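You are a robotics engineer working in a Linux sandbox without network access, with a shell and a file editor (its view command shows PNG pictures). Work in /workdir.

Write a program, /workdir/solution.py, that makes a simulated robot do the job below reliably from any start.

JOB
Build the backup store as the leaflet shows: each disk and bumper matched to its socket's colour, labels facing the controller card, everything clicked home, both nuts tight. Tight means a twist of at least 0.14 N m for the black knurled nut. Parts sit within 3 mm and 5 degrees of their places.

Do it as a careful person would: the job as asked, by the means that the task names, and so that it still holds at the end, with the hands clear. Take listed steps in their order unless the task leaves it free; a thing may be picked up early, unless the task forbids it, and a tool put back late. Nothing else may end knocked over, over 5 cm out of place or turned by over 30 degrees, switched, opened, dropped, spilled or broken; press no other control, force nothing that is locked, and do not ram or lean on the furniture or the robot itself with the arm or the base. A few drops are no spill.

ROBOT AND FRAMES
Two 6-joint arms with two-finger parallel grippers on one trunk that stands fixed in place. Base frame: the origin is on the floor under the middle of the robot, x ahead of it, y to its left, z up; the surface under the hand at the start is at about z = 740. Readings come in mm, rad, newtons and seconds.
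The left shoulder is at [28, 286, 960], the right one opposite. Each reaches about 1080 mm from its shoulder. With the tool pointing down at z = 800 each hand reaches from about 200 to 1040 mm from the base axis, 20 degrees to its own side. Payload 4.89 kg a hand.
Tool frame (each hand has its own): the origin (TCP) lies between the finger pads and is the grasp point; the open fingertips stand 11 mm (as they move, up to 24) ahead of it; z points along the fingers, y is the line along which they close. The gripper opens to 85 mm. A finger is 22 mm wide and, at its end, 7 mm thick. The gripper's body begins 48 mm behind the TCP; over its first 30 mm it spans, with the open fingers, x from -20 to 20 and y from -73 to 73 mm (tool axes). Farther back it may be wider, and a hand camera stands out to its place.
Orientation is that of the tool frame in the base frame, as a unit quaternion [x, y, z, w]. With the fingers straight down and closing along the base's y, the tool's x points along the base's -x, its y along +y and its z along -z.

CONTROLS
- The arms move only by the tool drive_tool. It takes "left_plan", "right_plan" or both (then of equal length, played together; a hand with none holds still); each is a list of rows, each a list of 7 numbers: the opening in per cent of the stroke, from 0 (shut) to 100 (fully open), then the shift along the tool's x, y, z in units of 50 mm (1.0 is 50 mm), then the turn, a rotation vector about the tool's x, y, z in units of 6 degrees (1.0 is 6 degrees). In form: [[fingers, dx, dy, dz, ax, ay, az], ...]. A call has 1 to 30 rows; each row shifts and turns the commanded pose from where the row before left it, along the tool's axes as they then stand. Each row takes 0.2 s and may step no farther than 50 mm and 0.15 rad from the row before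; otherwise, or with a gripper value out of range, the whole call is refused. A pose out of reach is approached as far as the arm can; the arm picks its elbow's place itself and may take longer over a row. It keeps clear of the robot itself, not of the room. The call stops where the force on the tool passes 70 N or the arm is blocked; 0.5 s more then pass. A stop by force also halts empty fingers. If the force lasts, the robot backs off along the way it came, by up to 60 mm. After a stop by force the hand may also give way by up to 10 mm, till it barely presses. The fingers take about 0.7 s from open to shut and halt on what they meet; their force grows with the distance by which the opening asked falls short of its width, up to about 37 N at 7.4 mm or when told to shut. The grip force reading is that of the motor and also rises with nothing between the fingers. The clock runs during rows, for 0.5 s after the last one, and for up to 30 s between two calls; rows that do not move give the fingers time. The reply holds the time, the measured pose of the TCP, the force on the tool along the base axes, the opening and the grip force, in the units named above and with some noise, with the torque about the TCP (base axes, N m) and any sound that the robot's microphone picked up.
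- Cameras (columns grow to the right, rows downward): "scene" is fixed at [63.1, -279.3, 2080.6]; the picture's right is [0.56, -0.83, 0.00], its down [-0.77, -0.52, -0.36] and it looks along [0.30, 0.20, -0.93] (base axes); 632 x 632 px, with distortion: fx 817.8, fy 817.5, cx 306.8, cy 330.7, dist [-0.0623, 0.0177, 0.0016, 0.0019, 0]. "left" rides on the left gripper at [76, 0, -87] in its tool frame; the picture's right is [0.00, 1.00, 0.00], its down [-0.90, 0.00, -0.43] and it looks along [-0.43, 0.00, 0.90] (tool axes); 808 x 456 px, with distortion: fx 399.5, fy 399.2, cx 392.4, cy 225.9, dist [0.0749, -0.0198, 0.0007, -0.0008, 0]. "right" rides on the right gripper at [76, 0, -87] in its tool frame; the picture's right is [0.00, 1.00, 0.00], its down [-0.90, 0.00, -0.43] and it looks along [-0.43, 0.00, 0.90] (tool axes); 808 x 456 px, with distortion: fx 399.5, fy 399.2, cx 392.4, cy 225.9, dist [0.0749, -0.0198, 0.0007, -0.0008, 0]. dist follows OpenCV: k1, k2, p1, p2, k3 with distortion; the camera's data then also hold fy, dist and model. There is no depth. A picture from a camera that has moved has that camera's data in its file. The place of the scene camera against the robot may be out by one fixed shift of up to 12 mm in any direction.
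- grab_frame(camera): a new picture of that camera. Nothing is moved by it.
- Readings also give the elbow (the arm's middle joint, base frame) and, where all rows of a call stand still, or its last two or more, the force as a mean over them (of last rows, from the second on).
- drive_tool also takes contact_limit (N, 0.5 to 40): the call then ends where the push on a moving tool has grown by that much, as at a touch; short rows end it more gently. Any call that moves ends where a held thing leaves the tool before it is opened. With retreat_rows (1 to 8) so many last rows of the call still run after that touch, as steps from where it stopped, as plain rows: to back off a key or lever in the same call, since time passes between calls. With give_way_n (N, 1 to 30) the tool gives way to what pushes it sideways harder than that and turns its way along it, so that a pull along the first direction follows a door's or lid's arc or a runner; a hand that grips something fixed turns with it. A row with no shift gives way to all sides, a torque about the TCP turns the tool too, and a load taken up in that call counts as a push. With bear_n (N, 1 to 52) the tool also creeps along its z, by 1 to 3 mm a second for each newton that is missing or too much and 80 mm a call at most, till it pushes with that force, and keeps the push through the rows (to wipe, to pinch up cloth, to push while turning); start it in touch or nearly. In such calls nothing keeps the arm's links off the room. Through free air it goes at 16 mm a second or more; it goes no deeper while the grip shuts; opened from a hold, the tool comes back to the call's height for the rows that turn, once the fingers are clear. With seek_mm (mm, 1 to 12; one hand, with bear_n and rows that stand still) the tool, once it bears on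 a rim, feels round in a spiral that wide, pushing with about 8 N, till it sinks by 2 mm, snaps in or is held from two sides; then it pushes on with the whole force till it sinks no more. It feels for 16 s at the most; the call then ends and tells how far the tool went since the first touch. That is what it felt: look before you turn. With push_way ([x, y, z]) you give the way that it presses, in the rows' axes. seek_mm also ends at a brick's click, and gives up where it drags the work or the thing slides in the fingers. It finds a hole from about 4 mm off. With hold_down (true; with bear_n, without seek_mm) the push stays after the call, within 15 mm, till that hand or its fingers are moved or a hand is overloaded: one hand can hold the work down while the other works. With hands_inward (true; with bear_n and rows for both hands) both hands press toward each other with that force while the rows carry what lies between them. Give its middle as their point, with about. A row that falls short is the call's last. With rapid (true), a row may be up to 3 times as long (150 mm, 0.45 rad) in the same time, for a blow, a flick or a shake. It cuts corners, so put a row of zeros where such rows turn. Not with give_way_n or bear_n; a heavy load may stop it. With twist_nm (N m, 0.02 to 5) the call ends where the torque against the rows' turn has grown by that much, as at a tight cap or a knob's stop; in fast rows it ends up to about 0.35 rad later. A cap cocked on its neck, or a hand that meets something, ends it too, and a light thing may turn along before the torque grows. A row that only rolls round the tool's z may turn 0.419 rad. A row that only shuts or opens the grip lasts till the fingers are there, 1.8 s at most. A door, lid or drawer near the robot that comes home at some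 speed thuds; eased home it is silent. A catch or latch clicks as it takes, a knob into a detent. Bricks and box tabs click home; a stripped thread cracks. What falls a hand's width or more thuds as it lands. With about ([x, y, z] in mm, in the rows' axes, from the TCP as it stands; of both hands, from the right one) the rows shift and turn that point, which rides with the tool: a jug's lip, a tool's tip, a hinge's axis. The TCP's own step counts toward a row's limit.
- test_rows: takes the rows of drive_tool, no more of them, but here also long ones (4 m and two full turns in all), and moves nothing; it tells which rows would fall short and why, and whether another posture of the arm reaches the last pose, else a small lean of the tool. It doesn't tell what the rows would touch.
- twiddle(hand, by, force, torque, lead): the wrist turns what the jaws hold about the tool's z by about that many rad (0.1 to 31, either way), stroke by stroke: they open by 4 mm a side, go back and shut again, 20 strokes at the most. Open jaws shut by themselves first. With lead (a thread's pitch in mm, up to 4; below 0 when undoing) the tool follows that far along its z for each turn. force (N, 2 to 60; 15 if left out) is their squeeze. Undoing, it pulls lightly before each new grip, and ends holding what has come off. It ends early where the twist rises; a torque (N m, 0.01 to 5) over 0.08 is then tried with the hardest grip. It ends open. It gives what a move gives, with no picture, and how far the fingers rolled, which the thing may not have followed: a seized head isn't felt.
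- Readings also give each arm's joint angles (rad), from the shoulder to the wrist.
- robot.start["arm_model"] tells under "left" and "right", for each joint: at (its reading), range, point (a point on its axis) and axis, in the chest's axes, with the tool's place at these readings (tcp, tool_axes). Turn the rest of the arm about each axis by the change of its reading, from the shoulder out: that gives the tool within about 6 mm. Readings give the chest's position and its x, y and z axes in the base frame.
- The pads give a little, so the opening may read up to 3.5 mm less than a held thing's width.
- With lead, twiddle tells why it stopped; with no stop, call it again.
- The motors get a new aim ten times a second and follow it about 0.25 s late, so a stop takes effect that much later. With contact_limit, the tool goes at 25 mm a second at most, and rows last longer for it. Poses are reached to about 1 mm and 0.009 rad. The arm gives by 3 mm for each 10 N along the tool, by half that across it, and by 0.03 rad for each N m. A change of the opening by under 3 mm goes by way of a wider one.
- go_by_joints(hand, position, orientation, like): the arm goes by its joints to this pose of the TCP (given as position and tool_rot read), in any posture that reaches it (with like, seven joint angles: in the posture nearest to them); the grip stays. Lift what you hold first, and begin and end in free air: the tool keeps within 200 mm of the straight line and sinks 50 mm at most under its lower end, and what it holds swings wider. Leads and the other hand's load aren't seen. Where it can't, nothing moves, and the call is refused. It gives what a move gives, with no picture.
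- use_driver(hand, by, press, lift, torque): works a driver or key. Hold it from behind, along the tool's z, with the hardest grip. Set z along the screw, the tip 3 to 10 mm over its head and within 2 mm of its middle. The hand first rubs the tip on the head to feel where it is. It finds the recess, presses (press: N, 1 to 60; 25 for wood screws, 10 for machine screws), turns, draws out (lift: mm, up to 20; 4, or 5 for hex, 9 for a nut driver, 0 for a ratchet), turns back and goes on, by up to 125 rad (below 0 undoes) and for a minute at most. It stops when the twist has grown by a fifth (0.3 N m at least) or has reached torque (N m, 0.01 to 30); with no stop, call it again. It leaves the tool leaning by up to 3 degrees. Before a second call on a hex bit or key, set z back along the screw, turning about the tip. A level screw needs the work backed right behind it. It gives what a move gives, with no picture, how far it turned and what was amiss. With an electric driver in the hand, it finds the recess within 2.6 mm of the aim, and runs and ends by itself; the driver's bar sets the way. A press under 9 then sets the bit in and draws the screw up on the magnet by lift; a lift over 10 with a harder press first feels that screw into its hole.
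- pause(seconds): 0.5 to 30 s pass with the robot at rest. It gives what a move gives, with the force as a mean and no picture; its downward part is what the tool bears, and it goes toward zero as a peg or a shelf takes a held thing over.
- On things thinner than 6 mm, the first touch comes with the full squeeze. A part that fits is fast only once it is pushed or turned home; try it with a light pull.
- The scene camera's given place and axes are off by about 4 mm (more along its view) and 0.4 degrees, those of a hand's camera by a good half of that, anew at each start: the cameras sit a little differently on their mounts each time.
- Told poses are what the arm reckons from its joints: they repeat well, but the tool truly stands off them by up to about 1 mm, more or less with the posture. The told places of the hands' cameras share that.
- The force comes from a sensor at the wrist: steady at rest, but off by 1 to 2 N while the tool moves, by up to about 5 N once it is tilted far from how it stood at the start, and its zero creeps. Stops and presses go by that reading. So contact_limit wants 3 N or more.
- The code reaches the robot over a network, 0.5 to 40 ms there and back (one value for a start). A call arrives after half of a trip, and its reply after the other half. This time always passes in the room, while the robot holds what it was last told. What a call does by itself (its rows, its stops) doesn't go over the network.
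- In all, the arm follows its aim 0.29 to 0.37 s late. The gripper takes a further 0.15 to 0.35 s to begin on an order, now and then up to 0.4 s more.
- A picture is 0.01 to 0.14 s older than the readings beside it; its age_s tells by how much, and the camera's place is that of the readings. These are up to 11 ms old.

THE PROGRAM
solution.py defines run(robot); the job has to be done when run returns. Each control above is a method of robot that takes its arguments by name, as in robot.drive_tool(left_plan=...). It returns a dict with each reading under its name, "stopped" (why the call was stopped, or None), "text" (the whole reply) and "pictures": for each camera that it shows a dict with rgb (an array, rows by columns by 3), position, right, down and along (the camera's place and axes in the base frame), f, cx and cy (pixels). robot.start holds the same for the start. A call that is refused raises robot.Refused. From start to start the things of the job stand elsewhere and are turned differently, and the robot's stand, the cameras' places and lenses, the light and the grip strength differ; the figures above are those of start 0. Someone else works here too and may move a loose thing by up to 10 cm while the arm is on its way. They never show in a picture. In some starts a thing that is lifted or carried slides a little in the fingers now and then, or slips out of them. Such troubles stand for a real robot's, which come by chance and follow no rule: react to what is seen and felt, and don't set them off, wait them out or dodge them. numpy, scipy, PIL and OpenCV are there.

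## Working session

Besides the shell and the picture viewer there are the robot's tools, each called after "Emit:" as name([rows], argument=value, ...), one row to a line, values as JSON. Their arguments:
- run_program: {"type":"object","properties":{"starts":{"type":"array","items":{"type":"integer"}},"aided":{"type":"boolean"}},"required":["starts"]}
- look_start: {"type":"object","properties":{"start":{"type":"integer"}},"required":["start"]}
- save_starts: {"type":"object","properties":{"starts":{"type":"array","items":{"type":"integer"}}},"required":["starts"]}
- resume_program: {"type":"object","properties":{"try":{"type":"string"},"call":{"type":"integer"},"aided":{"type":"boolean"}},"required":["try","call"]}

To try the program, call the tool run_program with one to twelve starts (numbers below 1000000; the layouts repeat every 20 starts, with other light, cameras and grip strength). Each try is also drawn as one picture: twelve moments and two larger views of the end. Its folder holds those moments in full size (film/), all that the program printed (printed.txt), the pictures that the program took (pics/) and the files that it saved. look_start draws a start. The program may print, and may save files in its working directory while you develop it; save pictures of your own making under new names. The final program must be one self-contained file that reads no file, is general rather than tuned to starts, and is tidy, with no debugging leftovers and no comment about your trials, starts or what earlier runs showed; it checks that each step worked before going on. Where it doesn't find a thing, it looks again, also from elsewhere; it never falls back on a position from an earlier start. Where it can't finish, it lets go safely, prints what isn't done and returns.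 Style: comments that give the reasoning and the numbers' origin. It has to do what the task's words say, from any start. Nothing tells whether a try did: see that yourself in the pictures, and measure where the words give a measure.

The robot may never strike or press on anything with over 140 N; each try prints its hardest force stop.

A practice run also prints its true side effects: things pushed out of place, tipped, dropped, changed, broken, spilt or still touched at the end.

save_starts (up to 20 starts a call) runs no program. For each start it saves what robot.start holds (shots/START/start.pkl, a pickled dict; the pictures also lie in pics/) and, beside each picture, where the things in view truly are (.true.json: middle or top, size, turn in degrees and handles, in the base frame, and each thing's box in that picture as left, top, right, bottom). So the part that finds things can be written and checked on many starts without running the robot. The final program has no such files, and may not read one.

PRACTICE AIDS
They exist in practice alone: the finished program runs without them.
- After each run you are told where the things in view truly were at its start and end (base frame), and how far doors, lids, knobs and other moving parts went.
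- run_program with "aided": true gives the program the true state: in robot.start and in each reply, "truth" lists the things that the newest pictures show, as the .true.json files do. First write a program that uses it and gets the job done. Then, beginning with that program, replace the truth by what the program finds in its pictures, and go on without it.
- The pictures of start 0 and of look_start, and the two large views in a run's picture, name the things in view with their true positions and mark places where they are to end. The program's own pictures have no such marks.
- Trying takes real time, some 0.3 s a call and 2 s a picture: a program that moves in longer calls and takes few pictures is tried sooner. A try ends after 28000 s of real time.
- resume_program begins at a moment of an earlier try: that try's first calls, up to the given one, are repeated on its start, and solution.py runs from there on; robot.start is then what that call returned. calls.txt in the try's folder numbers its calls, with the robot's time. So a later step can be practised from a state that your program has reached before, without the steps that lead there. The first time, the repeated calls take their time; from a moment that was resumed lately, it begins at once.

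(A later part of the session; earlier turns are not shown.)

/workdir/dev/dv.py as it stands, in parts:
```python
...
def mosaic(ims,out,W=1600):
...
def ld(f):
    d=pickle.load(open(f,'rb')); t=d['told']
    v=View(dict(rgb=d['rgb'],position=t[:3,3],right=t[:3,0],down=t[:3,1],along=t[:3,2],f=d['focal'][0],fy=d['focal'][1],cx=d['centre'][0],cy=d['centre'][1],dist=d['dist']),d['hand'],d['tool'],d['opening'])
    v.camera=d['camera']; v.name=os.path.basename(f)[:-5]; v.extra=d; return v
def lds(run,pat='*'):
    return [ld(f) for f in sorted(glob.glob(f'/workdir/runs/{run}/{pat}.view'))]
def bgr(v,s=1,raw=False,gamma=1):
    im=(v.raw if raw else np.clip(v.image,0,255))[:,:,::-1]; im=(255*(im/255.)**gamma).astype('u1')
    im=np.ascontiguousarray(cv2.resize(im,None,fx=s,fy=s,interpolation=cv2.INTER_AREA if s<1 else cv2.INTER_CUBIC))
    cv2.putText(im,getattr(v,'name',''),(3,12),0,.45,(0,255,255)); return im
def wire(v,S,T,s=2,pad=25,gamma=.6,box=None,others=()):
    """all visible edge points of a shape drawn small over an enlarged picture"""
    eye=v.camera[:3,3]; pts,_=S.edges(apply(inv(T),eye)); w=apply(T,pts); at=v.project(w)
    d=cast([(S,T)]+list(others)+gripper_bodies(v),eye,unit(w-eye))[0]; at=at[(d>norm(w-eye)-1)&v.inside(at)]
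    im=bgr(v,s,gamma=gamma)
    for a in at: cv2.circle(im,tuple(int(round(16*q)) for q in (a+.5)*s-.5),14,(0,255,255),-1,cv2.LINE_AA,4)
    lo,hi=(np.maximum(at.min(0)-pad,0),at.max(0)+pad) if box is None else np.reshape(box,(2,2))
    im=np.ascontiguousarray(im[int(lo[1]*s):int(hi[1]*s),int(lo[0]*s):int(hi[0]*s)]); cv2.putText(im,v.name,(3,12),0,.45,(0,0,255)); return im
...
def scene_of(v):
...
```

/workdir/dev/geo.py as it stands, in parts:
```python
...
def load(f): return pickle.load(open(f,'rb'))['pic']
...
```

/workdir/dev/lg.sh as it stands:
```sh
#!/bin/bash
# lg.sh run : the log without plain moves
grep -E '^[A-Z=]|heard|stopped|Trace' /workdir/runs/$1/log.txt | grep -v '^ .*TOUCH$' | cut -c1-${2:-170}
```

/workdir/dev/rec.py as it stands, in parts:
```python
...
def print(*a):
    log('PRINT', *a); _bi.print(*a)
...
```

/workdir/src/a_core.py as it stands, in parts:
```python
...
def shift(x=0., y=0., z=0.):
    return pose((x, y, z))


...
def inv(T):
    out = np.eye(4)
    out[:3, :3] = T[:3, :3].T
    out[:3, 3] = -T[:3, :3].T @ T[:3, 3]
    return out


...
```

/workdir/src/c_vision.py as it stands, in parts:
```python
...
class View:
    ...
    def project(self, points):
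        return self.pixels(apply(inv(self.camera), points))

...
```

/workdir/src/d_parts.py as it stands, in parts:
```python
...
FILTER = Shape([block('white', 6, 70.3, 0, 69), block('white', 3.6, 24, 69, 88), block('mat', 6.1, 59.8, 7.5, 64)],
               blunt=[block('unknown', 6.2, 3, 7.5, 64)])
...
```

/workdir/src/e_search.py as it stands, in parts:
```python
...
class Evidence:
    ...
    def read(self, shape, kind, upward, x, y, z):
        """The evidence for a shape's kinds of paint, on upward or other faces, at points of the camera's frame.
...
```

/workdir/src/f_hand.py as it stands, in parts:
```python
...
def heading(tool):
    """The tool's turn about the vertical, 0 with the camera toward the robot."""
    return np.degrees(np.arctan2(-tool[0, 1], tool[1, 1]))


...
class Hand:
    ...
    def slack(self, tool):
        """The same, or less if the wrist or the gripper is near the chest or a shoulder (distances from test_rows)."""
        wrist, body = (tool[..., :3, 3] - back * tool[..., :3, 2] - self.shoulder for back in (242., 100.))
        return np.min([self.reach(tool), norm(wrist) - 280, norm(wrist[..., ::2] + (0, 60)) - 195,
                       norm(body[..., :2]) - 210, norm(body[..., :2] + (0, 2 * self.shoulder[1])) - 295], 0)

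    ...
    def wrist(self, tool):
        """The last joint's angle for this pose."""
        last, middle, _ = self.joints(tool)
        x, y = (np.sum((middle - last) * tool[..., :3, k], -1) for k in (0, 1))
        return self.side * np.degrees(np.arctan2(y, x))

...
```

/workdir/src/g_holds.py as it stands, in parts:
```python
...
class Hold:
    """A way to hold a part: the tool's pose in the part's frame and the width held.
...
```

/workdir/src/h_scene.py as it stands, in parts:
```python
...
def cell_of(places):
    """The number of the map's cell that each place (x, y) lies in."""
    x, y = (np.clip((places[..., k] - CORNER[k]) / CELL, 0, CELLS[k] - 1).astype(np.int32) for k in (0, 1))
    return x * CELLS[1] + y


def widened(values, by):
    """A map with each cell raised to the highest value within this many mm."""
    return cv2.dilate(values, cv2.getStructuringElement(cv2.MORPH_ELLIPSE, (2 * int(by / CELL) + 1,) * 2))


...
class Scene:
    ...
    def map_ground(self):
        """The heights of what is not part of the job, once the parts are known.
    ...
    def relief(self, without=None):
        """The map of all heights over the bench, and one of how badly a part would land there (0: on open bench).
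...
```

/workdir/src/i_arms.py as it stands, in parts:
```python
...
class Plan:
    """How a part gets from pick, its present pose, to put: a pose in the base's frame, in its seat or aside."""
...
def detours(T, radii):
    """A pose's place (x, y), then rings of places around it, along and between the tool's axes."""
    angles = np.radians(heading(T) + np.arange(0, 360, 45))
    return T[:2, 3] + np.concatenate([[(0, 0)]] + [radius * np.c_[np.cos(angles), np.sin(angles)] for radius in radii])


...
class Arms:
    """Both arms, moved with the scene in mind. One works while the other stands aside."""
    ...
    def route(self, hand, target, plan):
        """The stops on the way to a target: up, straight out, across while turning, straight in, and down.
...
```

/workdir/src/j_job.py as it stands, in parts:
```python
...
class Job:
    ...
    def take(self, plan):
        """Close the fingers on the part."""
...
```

```bash
cd /workdir; cat dev/e1.py; cat src/g_holds.py
```

```text
exec(open('/workdir/dev/dv.py').read())
import time
class FakeRobot:
    def __init__(s,i): s.start=pickle.load(open(f'/workdir/shots/{i%20}/start.pkl','rb'))
ims=[]
for run in sys.argv[1:]:
    v=ld(sorted(glob.glob(f'runs/{run}/*_inspect.view'))[0]); sc=scene_of(v); t0=time.time(); sc.map_ground(); t1=time.time()
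    A=Arms(FakeRobot(int(run[9:])),sc); out=[]; h,risk=sc.relief()
    im=cv2.applyColorMap(np.uint8(np.clip(widened(h,3)*1.5,0,255)),cv2.COLORMAP_BONE); im[...,2]=np.maximum(im[...,2],np.uint8(np.clip(risk*50,0,255)))
    px=lambda p:np.int32((np.array(p)[:,:2]-CORNER)/CELL)[:,::-1]
    for S in A.open_spots(None): cv2.circle(im,tuple(px([S])[0].tolist()),30,(0,255,0))
    for k,p in enumerate(sc.parts):
        if p.pose is None: continue
        t3=time.time(); pl=A.choose(p); t3=time.time()-t3; hand=pl.hand; t=pl.pick@pl.hold.tool; p.pose=None
        hand.goal=shift(z=25)@t; hand.opening=pl.hold.width; hand.aim=pl.hold.width-12
        target=shift(z=pl.rim+30)@sc.base@pl.put@inv(pl.held); t2=time.time(); st=[hand.goal,*A.route(hand,target,pl),target]; dt=time.time()-t2
        load=apply(pl.held,np.r_[p.shape.corners,p.shape.skin[0][:400]]); bodies=sc.obstacles(p); c1=c2=99; top=0;L=0
        for a,b in zip(st,st[1:]):
            L+=norm(a[:3,3]-b[:3,3])
            for T in hand.path(a,b,8):
                c1=min(c1,A.room(hand,T,gripper_points(hand.opening//1,hand.opening//1),bodies)); c2=min(c2,clearance(apply(T,load),bodies))
        low=[apply(T,load)[:,2].min()-BENCH_Z for T in st[1:5]]
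        out.append('%s%s:%s w%.0f l%.0f c%.1f %.0fs'%(p.name[:2]+p.name[-1],'' if pl.seats else '!',hand.name[0],pl.hold.width,lean_of(t),pl.hold.cost,t3))
        cv2.polylines(im,[px([T[:3,3] for T in st])],False,[(0,255,255),(255,255,0),(255,0,255),(0,160,255)][k%4],1,cv2.LINE_AA)
        p.seated=True
    print(run,'ground %.1f route %.1f'%(t1-t0,dt),' | '.join(out))
    x0=int((sc.base[0,3]-260)/2); ims.append(np.ascontiguousarray(im[x0:x0+320,200:800][::-1,::-1]))
mosaic(ims,'v/a.png',1200)


# ------------------------------------------------------------------ holds

def surface(boxes, spacing):
    """Points on the faces of boxes (x0, x1, y0, y1, z0, z1)."""
    points = []
    for box in np.reshape(boxes, (-1, 3, 2)):
        grid = np.array(list(itertools.product(*[np.linspace(a, b, int(np.ceil(abs(b - a) / spacing)) + 1)
                                                 for a, b in box])))
        points.append(grid[np.isclose(grid[:, :, None], box).any((1, 2))])
    return np.concatenate(points)


@functools.cache
def gripper_points(width, opening):
    """Points on the room that the gripper takes between these two openings, in the tool's frame.

    All but the pads is drawn 3 mm larger than it is, and the pads end 1.5 mm short of what they hold."""
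    inner, outer, tip = width / 2 + 1.5, opening / 2, fingertip(width)
    wide = max(outer + 33, 64)
    link = [(x, outer + 35 + s * max(35 - outer, -2), tip - 48 - 47 * s) for x in (-14, 0, 14) for s in np.arange(0, 1, .15)]
    side = np.r_[surface([-11, 11, inner, outer + 7, tip - 34, tip], 5.5),
                 surface([-11, 11, outer + 7, outer + 16, tip - 34, fingertip(opening) - 10], 7),
                 surface([-22, 22, inner, outer + 30, -45, tip - 34], 8), link]
    behind = np.r_[surface([-23, 23, -wide, wide, -78, -45], 9), surface([-42, 42, -45, 45, -170, -78], 15),
                   surface([55, 100, -28, 28, -115, -70], 12)]          # the body, the wrist and the camera
    return np.r_[side, side * [1, -1, 1], behind]


def gap_to(bodies, points, enough=15.):
    """The least distance from points to bodies, as far as it is under enough."""
    least = enough
    for shape, T in bodies:
        own = apply(inv(T), points)
        own = own[np.all((own > shape.bounds[0] - enough) & (own < shape.bounds[1] + enough), 1)]
        if len(own):
            least = min(least, shape.distance(own).min())
    return least


def clearance(points, bodies, enough=15.):
    """The same, with the bench."""
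    return min(gap_to(bodies, points, enough), points[:, 2].min() - BENCH_Z)


@dataclasses.dataclass(eq=False)
class Hold:
    """A way to hold a part: the tool's pose in the part's frame and the width held.

    pinch is the middle of what the pads cover, in the tool's frame; cost tells how poor a hold it is."""
    tool: np.ndarray
    width: float
    pinch: np.ndarray
    cost: float

    def opening(self, margin):
        return min(self.width + 2 * margin, STROKE)

    def resembles(self, other):
        return np.abs(np.sum(self.tool[:3, 1:3] * other.tool[:3, 1:3], 0)).min() > .95

    def points(self, margin):
        return gripper_points(self.width, self.opening(margin))


def tip_places(box, axis, axes, face):
    """Where the fingertips may end, as (x, z) along the tool's axes, on a face given by points in those axes."""
    near, far = face[:, 2].min(), face[:, 2].max()
    places = [(face[face[:, 2] <= near + depth, 0].mean(), near + depth) for depth in (28, 22, 17, 14, 11.5, 9, 6, 4)
              if near + depth < far + 11]
    # On a part that lies flat a slanting finger has only its lower corner to use, which must stay off the bench.
    for floor, along in itertools.permutations({0, 1, 2} - {axis}):
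        down, onward = axes[floor, 2], axes[along, 2]
        if np.ptp(box[floor]) < 16 and .3 < abs(down) < .95:
            for distance in (5, 11, np.ptp(box[along]) / 2):
                corner = box.mean(1)
                corner[floor] += np.sign(down) * (np.ptp(box[floor]) / 2 - 1.5)
                corner[along] += np.sign(onward) * (distance - np.ptp(box[along]) / 2)
                x, _, z = corner @ axes
                places.append((x - 11 * np.sign(down * axes[floor, 0]), z))
    return places


def holds_along(axis, box, cost):
    """Holds on a box that close along one axis, from all round and at several depths."""
    closing, first, width = np.eye(3)[axis], np.eye(3)[1 if axis == 2 else 2], np.ptp(box[axis])
    points = np.array(list(itertools.product(*[[box[k].mean()] if k == axis else np.linspace(*box[k], 40)
                                               for k in range(3)])))
    narrow, long = np.sort(np.delete(np.ptp(box, axis=1), axis))
    holds = []
    for angle, sign in itertools.product(range(0, 360, 15), (1, -1)):
        along = -pose(turn=angle * closing)[:3, :3] @ first
        axes = np.array([np.cross(sign * closing, along), sign * closing, along]).T
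        face = points @ axes
        for x, z in tip_places(box, axis, axes, face):
            covered = face[(np.abs(face[:, 0] - x) <= 11) & (face[:, 2] <= z) & (face[:, 2] > z - 34)]
            if len(covered):
                tcp, tool = np.array([x, face[0, 1], z - fingertip(width)]), np.eye(4)
                tool[:3, :3], tool[:3, 3] = axes, axes @ tcp
                # The longer the stretch that the pads cover, the farther the part may slide before it is lost;
                # the farther they are from the line of the push, the sooner it swings.
                stretch = len(covered) / len(face) * narrow * long / min(narrow, 22)
                lever = norm((axes @ covered.mean(0) - box.mean(1))[:2])
                holds.append(Hold(tool, width, covered.mean(0) - tcp, cost + np.log(28 / stretch) + lever / 15))
    return holds


def holds_across(box, **costs):
    """Holds on a box (x0, x1, y0, y1, z0, z1) of a part, closing along each axis that is given a cost."""
    return [hold for axis, cost in costs.items()
            for hold in holds_along('xyz'.index(axis), np.reshape(box, (3, 2)).astype(float), cost)]


@dataclasses.dataclass(eq=False)
class Part:
    """A piece of the store: how it looks, how it may be held, where it belongs and where it is."""
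    name: str
    shape: Shape
    foot: tuple                 # the place of its foot on the base
    rim: float                  # its guides begin this far above that
    holds: list
    stand: float = 0.           # the height at which it waits at first
    waiting: Shape = None       # how it looks there, if much of it is hidden
    turns: tuple = (0, 180)     # the turns about its z that leave it the same
    clicks: bool = True
    thread: float = 0.          # this last stretch of its way is not pushed but screwed
    stances: tuple = ((0, 0, 0), (0, 90, 0), (0, -90, 0))       # how it may be put down for a new hold, best first
    pose: np.ndarray = None     # None while it is not known, and in the hand
    last: np.ndarray = None     # where it was last known to be
    slot: np.ndarray = None     # its pose in the rack, if it came from one
    blocked: tuple = ()         # the holds that the fingers could not get to where it lies now
    seated: bool = False

    @property
    def seat(self):
        return shift(*self.foot)

    @property
    def middle(self):
        return apply(self.pose, self.shape.middle)

    def lose(self):
        self.pose, self.last = None, self.pose


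def parts_in_order():
    """The parts in the order of the leaflet's steps. Holds after the first are for a part that has fallen."""
    colours = ('yellow', 'blue', 'green', 'red')
    # The backplane is held by its two middle sockets: beside the board there is no room between the guides.
    backplane = holds_across((-18.5, 18.5, -21, 21, 1.6, 8.5), x=0) + holds_across((-46, 46, -21.9, 21.9, 0, 8.5), y=2, z=3)
    wall = holds_across((-9, 9, -5.9, 5.9, 8.5, 62), y=0) + holds_across((-58, 58, -5.9, 5.9, 0, 62), y=2, z=1)
    fan = holds_across((-7.6, 7.6, -34.8, 34.8, 0, 69.6), x=2, y=0, z=1)
    mesh = holds_across((-1.8, 1.8, -12, 12, 69, 88), y=0) + holds_across((-3, 3, -35.15, 35.15, 0, 69), x=2, y=1)
    # A card on its back is taken by its two white connectors; on its face it rests on them, clear of the bench.
    card = (holds_across((-.8, .8, -28.2, 28.2, 6, 80), y=0) + holds_across((.8, 6.9, -21.15, 21.15, 63, 80), y=1)
            + [hold for hold in holds_across((-.8, 6.9, -28.2, 28.2, 6, 80), y=1.5) if hold.tool[0, 2] > .3]
            + holds_across((-.8, 6.9, -21.15, 21.15, 63, 80), x=2))
    disk = holds_across((-4.8, 4.8, -35.15, 35.15, 0, 99.5), x=1, y=0)
    bumper = holds_across((-7.6, 7.6, -37.9, 37.9, 0, 13.7), x=2, y=0, z=2.5)
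    bar = holds_across((-30, 30, -6, 6, 18, 25.2), y=0) + holds_across((-30, 30, -22, 22, 0, 4.2), y=1, z=2)
    nut = holds_across((-3, 3, -10.8, 10.8, 5.3, 17), y=0) + holds_across((-6, 6, -6, 6, 0, 17), z=1.5)
    # The backplane and the bar stand on no edge; from the slanting stances they tip over to lie upright.
    return [
        Part('backplane', BACKPLANE, (0, 0, 14), 3, backplane, stand=10, turns=(0,),
             stances=((0, 0, 0), (0, 70, 0), (0, -70, 0))),
        *[Part('wall', WALL, (0, y, PLATE), 5.3, wall) for y in (WALL_Y, -WALL_Y)],
        Part('fan', FAN, (FAN_X, 0, PLATE), 12.6, fan, RACK_FLOOR, turns=(0,), clicks=False),
        Part('filter', FILTER, (FILTER_X, 0, PLATE), 12.6, mesh, RACK_FLOOR, clicks=False),
        Part('card', CARD, (CARD_X, 0, 10.8), 10, card, RACK_FLOOR, turns=(0,),
             stances=((0, -90, 0), (0, 90, 0))),
        *[Part(colour + ' disk', disk_shape(colour), (SOCKET_X[colour], 0, 23), 51, disk, RACK_FLOOR,
               racked_disk_shape(colour), turns=(0,)) for colour in colours],
        *[Part(colour + ' bumper', bumper_shape(colour), (SOCKET_X[colour], 0, 117), 6, bumper) for colour in colours],
        Part('bar', BAR, (0, 0, 131.5), POST_TOP - 131.5, bar, clicks=False,
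             stances=((0, 0, 0), (30, 0, 0), (-30, 0, 0))),
        *[Part('nut', NUT, (x, 0, 135.5), POST_TOP - 135.5, nut, turns=tuple(range(0, 360, 45)), clicks=False,
               thread=4.5, stances=((0, 0, 0), (0, 90, 0))) for x in (-POST_X, POST_X)]]
```

```bash
cd /workdir; export OMP_NUM_THREADS=1; cat > dev/e2.py <<'E'
exec(open('/workdir/dev/dv.py').read())
class FakeRobot:
    def __init__(s,i): s.start=pickle.load(open(f'/workdir/shots/{i%20}/start.pkl','rb'))
v=ld('runs/018_start33/131_l_blue-disk_take.view'); sc=scene_of(v); sc.map_ground(); A=Arms(FakeRobot(33),sc); q=v.extra['plan']
p=sc.parts[q['part']]; hand=A.hands[0]
hold=Hold(inv(q['nominal']),q['width'],q['pinch'],0)
pl=Plan(p,hand,hold,q['pick'],q['put'],True,7,q['held'],q['held'],False)
hand.goal=shift(z=25)@v.tool; hand.opening=70; hand.aim=58
target=shift(z=pl.rim+30)@sc.base@pl.put@inv(pl.held)
st=A.route(hand,target,pl)
for T in [hand.goal]+st+[target]: print(T[:3,3].round(),heading(T).round(),hand.wrist(T).round(),hand.slack(T).round())
h,risk=sc.relief(p)
for x in range(280,620,30): print(x,[round(float(risk.take(cell_of(np.array([x,y])))),1) for y in (-26,50,120,200)],[int(widened(h,5).take(cell_of(np.array([x,y])))) for y in (-26,50,120,200)])
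for d in detours(target,(60,110,170)): T=shift(*d-target[:2,3])@target; print(d.round(),hand.wrist(T).round(),end='; ')
E
python3 dev/e2.py
```

```text
[549. 277. 858.] 85.0 86.0 249.0
[549. 277. 866.] 85.0 86.0 251.0
[480. 283. 906.] 85.0 86.0 200.0
[420. 145. 992.] -91.0 -71.0 243.0
[417. -25. 992.] -91.0 -53.0 237.0
[417. -25. 931.] -91.0 -53.0 237.0
280 [3.4, 3.4, 3.4, 3.5] [10, 0, 0, 0]
310 [2.0, 2.0, 1.9, 2.0] [10, 0, 0, 60]
340 [1.2, 1.1, 0.9, 0.9] [0, 0, 0, 0]
370 [0.7, 0.6, 0.4, 0.4] [70, 11, 0, 0]
400 [0.6, 0.4, 0.1, 0.5] [22, 90, 0, 0]
430 [0.6, 0.4, 0.1, 0.5] [22, 90, 0, 0]
460 [0.4, 0.3, 0.1, 0.7] [72, 11, 0, 0]
490 [0.3, 0.2, 0.2, 1.2] [0, 0, 0, 0]
520 [0.1, 0.0, 0.4, 1.8] [0, 0, 0, 6]
550 [0.1, 0.0, 0.7, 2.7] [4, 0, 0, 6]
580 [0.1, 0.1, 1.2, 3.6] [4, 0, 0, 19]
610 [0.3, 0.6, 1.9, 4.5] [0, 0, 0, 0]
[417. -25.] -53.0; [416. -85.] -49.0; [459. -68.] -53.0; [477. -26.] -57.0; [460.  17.] -59.0; [418.  35.] -59.0; [375.  18.] -54.0; [357. -24.] -49.0; [374. -67.] -47.0; [ 415. -135.] -45.0; [ 494. -104.] -52.0; [527. -27.] -59.0; [496.  51.] -64.0; [419.  85.] -64.0; [341.  54.] -55.0; [307. -23.] -45.0; [ 338. -102.] -42.0; [ 414. -195.] -42.0; [ 535. -147.] -51.0; [587. -28.] -62.0; [539.  93.] -70.0; [420. 145.] -71.0; [299.  97.] -57.0; [247. -22.] -40.0; [ 295. -143.] -36.0; 
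```

```bash
cd /workdir; dev/lg.sh 018_start20 175 | grep -E '^(==|PRINT|DROP|DRAG|TAKE|SEARCH|EXAMINE|HOLD|INSPECT|GAVE)|stopped' | awk '/== filter/{f=1} /== card/{f=0} f' | head -50
```

```text
== filter call 283 cpu 181
INSPECT filter ['1.39', '1.37'] moved (0.6,-0.0,0.1 / -0.2,-0.1,0.2) true [-0.4 -0.5 -0.1] dyaw -0 tilt 0
TAKE filter right seats w24 cost 0.5 lean 0 m7 ['1.31'] opening 24.0
DROP filter at [107. 121.  49.] 
PRINT filter: it slipped out of the fingers
== filter call 303 cpu 185
EXAMINE 1.68 (622.6,-174.3,743.1 / 64.4,56.4,-80.9) tilt 77 true [-0.  -0.2 -0.1] dyaw -1 tilt 77
SEARCH cpu 26 filter (622.6,-174.3,743.1 / 64.4,56.4,-80.9) true [-0.  -0.2 -0.1] dyaw -1 tilt 77
INSPECT filter ['1.62', '1.62'] moved (0.2,0.2,0.0 / -0.0,-0.0,-0.1) true [-0.2 -0.1  0.1] dyaw -0 tilt 77
TAKE filter right seats w70 cost 1.0 lean 32 m7 ['1.52'] opening 70.0
HOLD filter same (-0.9,0.1,1.0 / 0.1,-0.0,-0.2) 1.10 slid 0.70 swung 1.12 true [ 0.4 -0.3 -0.6] dyaw 0 tilt 0
HOLD filter MOVED (-1.1,0.1,0.3 / 0.1,17.4,-0.1) 0.82 slid 0.32 swung 1.07 true [-0.5  4.6 -0.2] dyaw -0 tilt 0
HOLD filter MOVED (-0.6,0.1,1.0 / -0.1,0.1,-0.3) 0.54 slid 0.57 swung 1.51 true [0.2 0.5 0.3] dyaw -0 tilt 60
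HOLD filter same (-0.5,0.1,0.9 / -0.2,-0.0,-0.3) 1.49 slid 1.49 swung 1.49 true [-0.7  0.1 -0.5] dyaw -0 tilt 77
PRINT filter: it has swung in the fingers
== filter call 374 cpu 225
INSPECT filter ['1.63', '1.63'] moved (-0.0,0.6,0.6 / 0.1,-0.3,-0.2) true [-0.7  0.5 -0.3] dyaw 2 tilt 77
TAKE filter right seats w70 cost 1.0 lean 32 m7 ['1.53'] opening 70.0
HOLD filter same (-0.1,0.1,0.9 / -0.1,-0.1,0.0) 1.01 slid 0.59 swung 0.98 true [-0.1 -0.5 -0.2] dyaw 1 tilt 0
HOLD filter MOVED (-0.7,0.1,1.3 / 0.1,17.7,-0.1) 0.72 slid 0.37 swung 0.98 true [-0.6  3.9 -0.7] dyaw 1 tilt 0
HOLD filter MOVED (0.5,0.1,1.2 / -0.3,0.3,-0.3) 0.66 slid 0.61 swung 1.50 true [-0.4 -0.1  0.5] dyaw 0 tilt 59
HOLD filter same (0.6,0.1,1.2 / -0.5,0.2,-0.5) 1.45 slid 1.45 swung 1.45 true [-0.4  0.4  0.2] dyaw -0 tilt 77
PRINT filter: it has swung in the fingers
== filter call 420 cpu 238
INSPECT filter ['1.61', '1.61'] moved (-0.1,0.4,-0.3 / 0.4,0.3,-0.0) true [-0.9  0.2 -0.1] dyaw 1 tilt 77
TAKE filter right seats w70 cost 1.0 lean 32 m7 ['1.54'] opening 70.0
HOLD filter same (-0.0,-0.0,0.7 / -0.3,0.3,0.3) 1.08 slid 0.71 swung 1.13 true [ 0.  -0.3  0.2] dyaw -0 tilt 1
HOLD filter same (-0.3,-0.0,0.7 / -0.3,0.1,0.3) 0.80 slid 0.26 swung 0.95 true [-0.2 -0.5 -0.4] dyaw -1 tilt 1
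 940 r 486.1,68.6,816.2 h91 e3.4,3.2,-12.9/-2.9,3.6,4.0 F0,1,9 M0.02,-0.08,-0.12 w70.0 q35 the right tool went since the first touch: [4.0, 5.0, -12.1] | stopped in row 3 (rig
HOLD filter same (0.0,0.0,0.7 / -0.2,0.1,0.2) 1.11 slid 0.71 swung 0.88 true [ 0.1 -0.2 -0.2] dyaw -0 tilt 1
HOLD filter same (-0.2,-0.1,0.7 / -0.3,0.1,0.3) 0.79 slid 0.29 swung 0.92 true [-0.3 -0.7 -0.5] dyaw -0 tilt 1
 969 r 478.5,68.5,815.5 h92 e-2.8,4.8,-12.4/2.1,3.6,-3.1 F-3,1,9 M-0.07,-0.11,-0.04 w70.0 q35 the right tool went since the first touch: [-3.6, 5.7, -11.6] | stopped in row 3 
HOLD filter same (-0.1,-0.0,0.8 / -0.3,0.3,0.3) 1.07 slid 0.74 swung 0.87 true [-0.4 -0.2 -0.4] dyaw -0 tilt 1
HOLD filter MOVED (-5.7,0.0,-2.4 / -0.3,18.4,0.2) 0.79 slid 0.28 swung 1.01 true [ 0.2  2.8 -5.6] dyaw -0 tilt 0
HOLD filter MOVED (-2.4,-0.3,1.9 / -0.8,5.0,0.3) 0.72 slid 1.10 swung 1.27 true [0.8 1.6 0.9] dyaw -1 tilt 60
HOLD filter MOVED (0.1,-0.0,0.8 / -0.3,0.8,0.3) 1.24 slid 1.18 swung 1.41 true [-0.5 -0.1  0.1] dyaw -1 tilt 73
PRINT filter: it has swung in the fingers
== filter call 496 cpu 262
INSPECT filter ['1.62', '1.62'] moved (-0.1,0.8,-0.5 / 0.2,0.0,-0.1) true [-0.5 -0.2 -0.2] dyaw 1 tilt 77
TAKE filter right seats w70 cost 1.0 lean 32 m7 ['1.55'] opening 70.0
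HOLD filter same (0.2,0.1,0.5 / -0.1,-0.0,0.1) 1.06 slid 0.60 swung 0.90 true [ 0.1 -1.  -0.5] dyaw 1 tilt 0
HOLD filter MOVED (-5.2,0.2,-2.3 / 0.1,18.5,-0.1) 0.69 slid 0.26 swung 0.95 true [-0.4  2.6 -5.8] dyaw 1 tilt 1
HOLD filter MOVED (0.5,0.1,1.0 / -0.2,0.5,-0.4) 0.73 slid 1.07 swung 1.48 true [-0.7  0.9  0.3] dyaw 0 tilt 59
HOLD filter same (0.8,0.1,0.7 / -0.4,0.0,-0.5) 1.46 slid 1.47 swung 1.40 true [-0.4 -0.3 -0.3] dyaw -0 tilt 76
PRINT filter: it has swung in the fingers
== filter call 541 cpu 275
INSPECT filter ['1.61', '1.61'] moved (0.3,0.0,-0.1 / -0.5,-0.1,0.2) true [ 0.1 -0.1  0.1] dyaw 1 tilt 77
TAKE filter right seats w70 cost 1.0 lean 32 m7 ['1.53'] opening 70.0
HOLD filter same (0.0,0.2,0.9 / 0.2,0.3,-0.3) 1.11 slid 0.71 swung 0.85 true [ 0.1 -1.  -0.3] dyaw 0 tilt 1
HOLD filter MOVED (-5.2,0.3,-2.5 / 0.2,15.4,-0.2) 0.74 slid 0.27 swung 0.96 true [ 0.3  2.2 -5.8] dyaw 0 tilt 0
```

```bash
cd /workdir; export OMP_NUM_THREADS=1; grep -n -A75 '== filter call 420' runs/018_start20/log.txt | grep -E 'look|SEEK|PUSH|BASE|stopped|HOLD' | cut -c1-330 | head -30; cat > dev/t1.py <<'E'
exec(open('/workdir/dev/dv.py').read())
vs=lds('018_start20','*filter_lineup')
print([v.name for v in vs])
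ims=[]
for v in vs[:2]:
    q=v.extra['plan']; ims.append(bgr(v,1)); ims.append(wire(v,FILTER,v.tool@q['nominal'],s=2))
mosaic(ims,'v/a.png',1500)
E
python3 dev/t1.py
```

```text
513-  look 087_r_filter_inspect call 423
516-  look 088_r_filter_inspect call 426
523-  look 089_r_filter_take call 432
534-  look 090_r_filter_lineup call 442
535-HOLD filter same (-0.0,-0.0,0.7 / -0.3,0.3,0.3) 1.08 slid 0.71 swung 1.13 true [ 0.  -0.3  0.2] dyaw -0 tilt 1
536-BASE 0.72 (0.2,0.7,-0.0 / -0.0,0.0,0.3)
541-  look 091_r_filter_lineup call 447
542-HOLD filter same (-0.3,-0.0,0.7 / -0.3,0.1,0.3) 0.80 slid 0.26 swung 0.95 true [-0.2 -0.5 -0.4] dyaw -1 tilt 1
543-BASE 0.41 (0.2,0.1,-0.1 / 0.0,0.0,0.3)
545- 930 r 482.0,62.7,829.5 h92 e0.1,0.6,4.6/-0.5,-0.3,0.6 F-1,0,3 M0.01,-0.04,-0.15 w70.0 q35 stopped in row 2 (right hand): TOUCH
546- 931 r 482.0,63.3,828.5 h92 e0.6,-1.2,23.5/-0.5,-0.1,0.5 F-1,-0,2 M0.02,-0.06,-0.15 w70.0 q35 stopped in row 1 (right hand): TOUCH
547-SEEK at gap 16.2
548- 940 r 486.1,68.6,816.2 h91 e3.4,3.2,-12.9/-2.9,3.6,4.0 F0,1,9 M0.02,-0.08,-0.12 w70.0 q35 the right tool went since the first touch: [4.0, 5.0, -12.1] | stopped in row 3 (right hand): it sank and bears again, or is held from two sides
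549-PUSH filter False gap 3.9 
556-  look 092_r_filter_lineup call 458
557-HOLD filter same (0.0,0.0,0.7 / -0.2,0.1,0.2) 1.11 slid 0.71 swung 0.88 true [ 0.1 -0.2 -0.2] dyaw -0 tilt 1
558-BASE 0.66 (-0.9,-0.0,0.2 / -0.0,-0.0,-0.2)
559- 954 r 482.4,63.8,830.3 h92 e0.0,-0.0,1.1/-0.2,-0.2,-0.3 F-1,-1,2 M0.02,-0.07,-0.10 w70.0 q35 stopped in row 2 (right hand): TOUCH
560-  look 093_r_filter_lineup call 460
561-HOLD filter same (-0.2,-0.1,0.7 / -0.3,0.1,0.3) 0.79 slid 0.29 swung 0.92 true [-0.3 -0.7 -0.5] dyaw -0 tilt 1
562-BASE 0.59 (0.4,-1.1,-0.0 / 0.0,0.0,-0.6)
566- 960 r 482.2,64.0,827.4 h91 e0.1,1.0,24.5/0.0,-0.2,-0.5 F-1,-1,2 M0.03,-0.13,-0.10 w70.0 q34 stopped in row 1 (right hand): TOUCH
567-SEEK at gap 14.9
568- 969 r 478.5,68.5,815.5 h92 e-2.8,4.8,-12.4/2.1,3.6,-3.1 F-3,1,9 M-0.07,-0.11,-0.04 w70.0 q35 the right tool went since the first touch: [-3.6, 5.7, -11.6] | stopped in row 3 (right hand): it sank and bears again, or is held from two sides
569-PUSH filter False gap 3.0 
576-  look 094_r_filter_lineup call 472
577-HOLD filter same (-0.1,-0.0,0.8 / -0.3,0.3,0.3) 1.07 slid 0.74 swung 0.87 true [-0.4 -0.2 -0.4] dyaw -0 tilt 1
578-BASE 0.68 (-0.3,0.0,-0.1 / -0.0,-0.0,0.2)
583-  look 095_r_filter_lineup call 477
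584-HOLD filter MOVED (-5.7,0.0,-2.4 / -0.3,18.4,0.2) 0.79 slid 0.28 swung 1.01 true [ 0.2  2.8 -5.6] dyaw -0 tilt 0
['076_r_filter_lineup', '077_r_filter_lineup', '078_r_filter_lineup', '079_r_filter_lineup', '083_r_filter_lineup', '084_r_filter_lineup', '085_r_filter_lineup', '086_r_filter_lineup', '090_r_filter_lineup', '091_r_filter_lineup', '092_r_filter_lineup', '093_r_filter_lineup', '094_r_filter_lineup', '095_r_filter_lineup', '096_r_filter_lineup', '097_r_filter_lineup', '101_r_filter_lineup', '102_r_filter_lineup', '103_r_filter_lineup', '104_r_filter_lineup', '108_r_filter_lineup', '109_r_filter_lineup', '110_r_filter_lineup', '111_r_filter_lineup', '115_l_filter_lineup', '116_l_filter_lineup']
```

View /workdir/v/a.png

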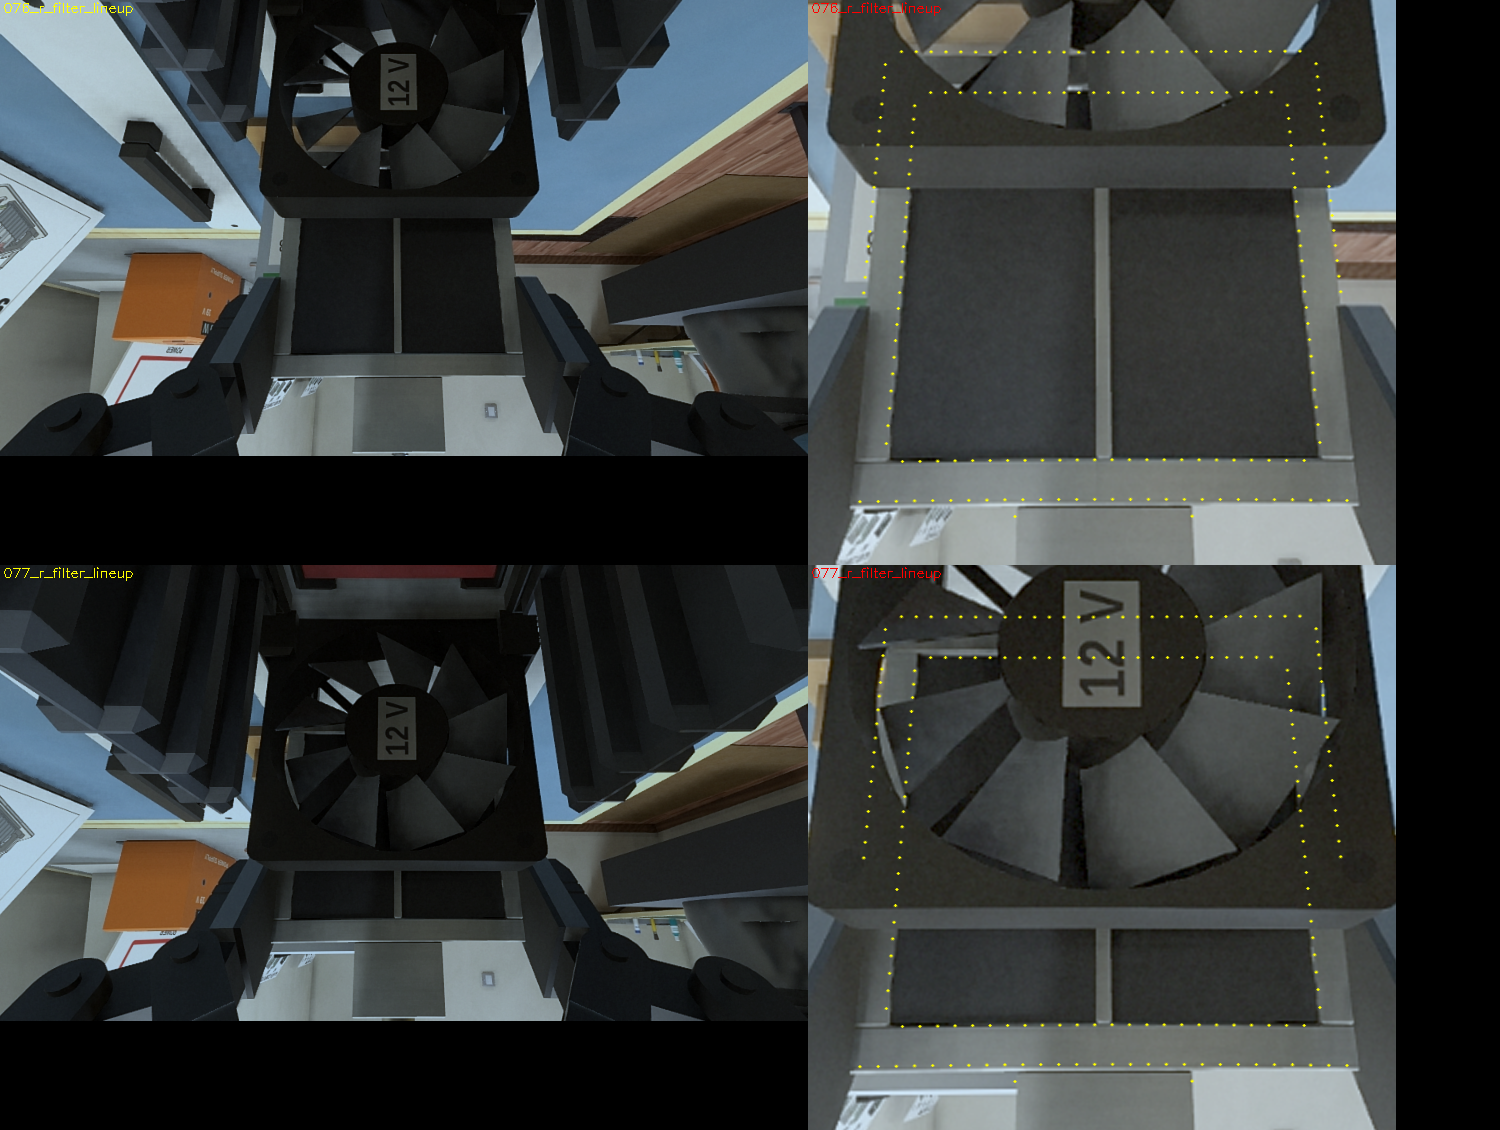

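```bash
cd /workdir; dev/lg.sh 018_start20 150 | grep -E '^(==|PRINT|DROP|DRAG|TAKE|SEARCH|EXAMINE|SIGHT|INSPECT|GAVE)|stopped' | awk '/== card/{f=1} /== yellow disk/{f=0} f' | head -24; echo; dev/lg.sh 018_start20 150 | grep -E '^(==|PRINT|DROP|DRAG|TAKE|SEARCH|INSPECT|GAVE)|stopped' | awk '/== red disk/{f=1} /== yellow bumper/{f=0} f' | head -40
```

```text
== card call 623 cpu 296
INSPECT card ['1.17', '1.19'] moved (-2.2,0.1,0.2 / 0.1,2.5,0.1) true [-0.7 -1.1 -0. ] dyaw -0 tilt 1
TAKE card right seats w56 cost 0.0 lean 3 m7 ['0.98'] opening 56.1
DROP card at [ 90. 107.  40.] 
PRINT card: it slipped out of the fingers
== card call 643 cpu 298
SIGHT cpu 14 ['-0.32', '-0.41', '0.43', '0.44', '0.39', '0.35', '0.24', '0.43'] [] {'name': 'red controller card', 'centre': [581.0, -90.0, 757.0], 's
SIGHT cpu 13 ['-0.40', '-0.43', '1.18', '0.82', '0.46', '0.28', '0.50', '0.87'] ['true [126.7 559.4  17.2] dyaw 53 tilt 109', 'true [146.6 555.6 -12.1
SIGHT cpu 4 ['0.08', '0.49', '0.53', '0.44', '0.47', '0.42', '0.34'] ['true [143.7 539.3  -0.3] dyaw -80 tilt 109'] {'name': 'red controller card', 'c
EXAMINE 0.51 (437.0,-590.8,745.7 / 10.9,-104.8,141.3) tilt 73 true [144.6 539.1  -0.6] dyaw -79 tilt 109
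SIGHT cpu 4 ['0.19', '0.53', '0.45', '0.46', '0.43', '0.48', '0.40'] ['true [135.8 540.2   4.9] dyaw 80 tilt 109'] {'name': 'red controller card', 'ce
EXAMINE 0.55 (445.5,-598.1,727.2 / 10.4,68.4,-136.9) tilt 52 true [134.7 540.5   6.2] dyaw 81 tilt 109
SIGHT cpu 3 ['0.24', '0.48', '0.40', '0.43', '0.56', '0.58', '0.41'] ['true [123.7 563.5   1.6] dyaw -78 tilt 109', 'true [115.1 534.5 -12.2] dyaw -77
EXAMINE 0.58 (456.8,-615.0,763.9 / 20.5,125.0,-101.7) tilt 101 true [123.9 564.2   1.7] dyaw -78 tilt 109
SEARCH cpu 42 card None {'name': 'red controller card', 'centre': [581.0, -90.0, 757.0], 'size': [8.0, 56.0, 80.0], 'yaw': 102.0, 'tilt': 109, 'foot_t
PRINT card: it is not to be seen
== card call 736 cpu 340
SIGHT cpu 10 ['-0.47', '-0.23', '1.16', '0.29', '0.31', '0.44', '0.33', '0.42'] ['true [-0.8  0.7  0.6] dyaw 0 tilt 109'] {'name': 'red controller car
SIGHT cpu 7 ['1.05', '0.38', '0.27', '0.43', '0.35', '0.39', '0.25'] ['true [-0.5  0.3  0.2] dyaw 1 tilt 109'] {'name': 'red controller card', 'centre
EXAMINE 1.05 (589.3,-128.3,767.0 / -73.0,-89.3,-51.8) tilt 109 true [-0.5  0.3  0.2] dyaw 1 tilt 109
SEARCH cpu 18 card (589.3,-128.3,767.0 / -73.0,-89.3,-51.8) true [-0.5  0.3  0.2] dyaw 1 tilt 109
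DRAG card right (587.4,-85.3,784.0 / 0.0,180.0,0.0) [64. 64.  0.]
== card call 766 cpu 361
SIGHT cpu 11 ['-0.04', '-0.25', '1.02', '0.51', '0.97', '0.27', '0.21', '0.87'] ['true [ 209.6  106.5 -146.4] dyaw -67 tilt 90', 'true [ 208.3  118.5 

== red disk call 1421 cpu 616
INSPECT red disk ['1.30', '1.31'] moved (1.5,0.5,0.1 / 0.2,-0.3,-0.3) true [-0.5  0.8  0.2] dyaw 0 tilt 0
TAKE red disk left seats w70 cost 0.0 lean 0 m7 ['1.27'] opening 70.0
DROP red disk at [-81.  39. 118.] 
PRINT red disk: it slipped out of the fingers
== red disk call 1441 cpu 618
SEARCH cpu 18 red disk (597.7,98.0,761.3 / -125.1,35.1,-121.2) true [-0.9  1.   0.1] dyaw 1 tilt 94
INSPECT red disk ['1.36', '1.36'] moved (-0.1,-0.0,-0.1 / -0.1,-0.3,0.1) true [-0.8  1.   0.5] dyaw -0 tilt 94
TAKE red disk left RELAY w70 cost 1.4 lean 18 m7 ['1.22'] opening 70.0
== red disk call 1497 cpu 642
INSPECT red disk ['0.94', '0.95'] moved (0.0,-0.5,-0.5 / -0.5,-0.0,0.0) true [-0.1  0.5  4.1] dyaw -19 tilt 90
TAKE red disk right seats w70 cost 1.4 lean 30 m7 ['0.15'] opening 85.6
PRINT red disk: it is not between the fingers
== red disk call 1515 cpu 644
SEARCH cpu 17 red disk (624.1,14.0,749.1 / 64.9,-75.0,74.4) true [-0.6 -0.2 -0.2] dyaw 1 tilt 90
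INSPECT red disk ['1.44', '1.45'] moved (-0.1,0.0,0.0 / 0.0,0.1,-0.4) true [-0.6 -0.2 -0.2] dyaw 1 tilt 90
TAKE red disk right RELAY w70 cost 0.9 lean 7 m7 ['1.10'] opening 70.0
== red disk call 1573 cpu 667
INSPECT red disk ['0.95', '0.97'] moved (0.0,-0.6,-0.0 / 0.2,-0.0,0.0) true [-0.7 -0.   4.1] dyaw -25 tilt 90
TAKE red disk right seats w70 cost 1.4 lean 30 m7 ['0.11'] opening 85.6
PRINT red disk: it is not between the fingers
== red disk call 1587 cpu 669
SEARCH cpu 18 red disk (623.7,13.1,749.3 / 64.9,-75.0,74.6) true [-0.2 -0.3 -0.4] dyaw 1 tilt 90
INSPECT red disk ['1.45', '1.45'] moved (-0.1,-0.1,-0.0 / 0.0,0.1,-0.2) true [-0.3 -0.4 -0.4] dyaw 1 tilt 90
TAKE red disk right RELAY w70 cost 0.9 lean 7 m7 ['1.17'] opening 70.0
== red disk call 1646 cpu 692
INSPECT red disk ['0.90', '0.87'] moved (0.0,0.5,-0.6 / 3.0,0.0,0.0) true [-2.  -0.7  4.1] dyaw 7 tilt 90
TAKE red disk right seats w70 cost 1.4 lean 30 m7 ['-0.12'] opening 85.6
PRINT red disk: it is not between the fingers
GAVE UP red disk
```

```bash
cd /workdir; export OMP_NUM_THREADS=1; ls runs/018_start20/*card*view | sed 's/.*\///' | tr '\n' ' ' | cut -c1-1500; cat > dev/t1.py <<'E'
exec(open('/workdir/dev/dv.py').read())
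vs=lds('018_start20','*card_searchfor')
ims=[]
def crop(v,r=90,s=2):
    t=[t for t in v.extra['truth'] if 'card' in t['name']]
    if not t: return None
    c=v.project(np.array([t[0]['centre']],float))[0]; im=bgr(v,s,gamma=.7); x,y=np.clip(c,r,np.array([808,456])-r).astype(int)
    im=np.ascontiguousarray(im[(y-r)*s:(y+r)*s,(x-r)*s:(x+r)*s]); cv2.putText(im,v.name[:5]+str(t[0]['centre'])+str(t[0]['tilt']),(3,12),0,.45,(0,0,255)); return im
for v in vs[:4]+vs[20:24]:
    im=crop(v)
    if im is not None: ims.append(im)
mosaic(ims,'v/a.png',1440)
E
python3 dev/t1.py
```

```text
118_r_card_inspect.view 119_r_card_inspect.view 120_r_card_take.view 121_r_card_searchfor.view 122_r_card_searchfor.view 123_r_card_searchfor.view 124_r_card_searchfor.view 125_l_card_searchfor.view 126_l_card_searchfor.view 127_l_card_searchfor.view 128_l_card_searchfor.view 129_l_card_searchfor.view 130_l_card_searchfor.view 131_r_card_searchfor.view 132_r_card_searchfor.view 133_r_card_searchfor.view 134_r_card_searchfor.view 135_r_card_searchfor.view 136_r_card_searchfor.view 137_r_card_examine.view 138_r_card_examine.view 139_r_card_examine.view 140_r_card_examine.view 141_r_card_examine.view 142_r_card_examine.view 143_r_card_examine.view 144_r_card_examine.view 145_r_card_examine.view 146_r_card_examine.view 147_r_card_examine.view 148_r_card_examine.view 149_r_card_searchfor.view 150_r_card_searchfor.view 151_r_card_searchfor.view 152_r_card_searchfor.view 153_r_card_examine.view 154_r_card_examine.view 155_r_card_examine.view 156_r_card_examine.view 157_r_card_searchfor.view 158_r_card_searchfor.view 159_r_card_searchfor.view 160_r_card_searchfor.view 161_r_card_examine.view 162_r_card_examine.view 163_r_card_examine.view 164_r_card_examine.view 165_r_card_examine.view 166_r_card_examine.view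 167_r_card_examine.view 168_r_card_examine.view 169_r_card_examine.view 170_r_card_examine.view 171_r_card_examine.view 172_r_card_examine.view 173_l_card_searchfor.view 174_l_card_searchfor.view 175_l_card_searchfor.view 176_l_card_searchfor.view 177_l_card_searchfor.view 178_l
```

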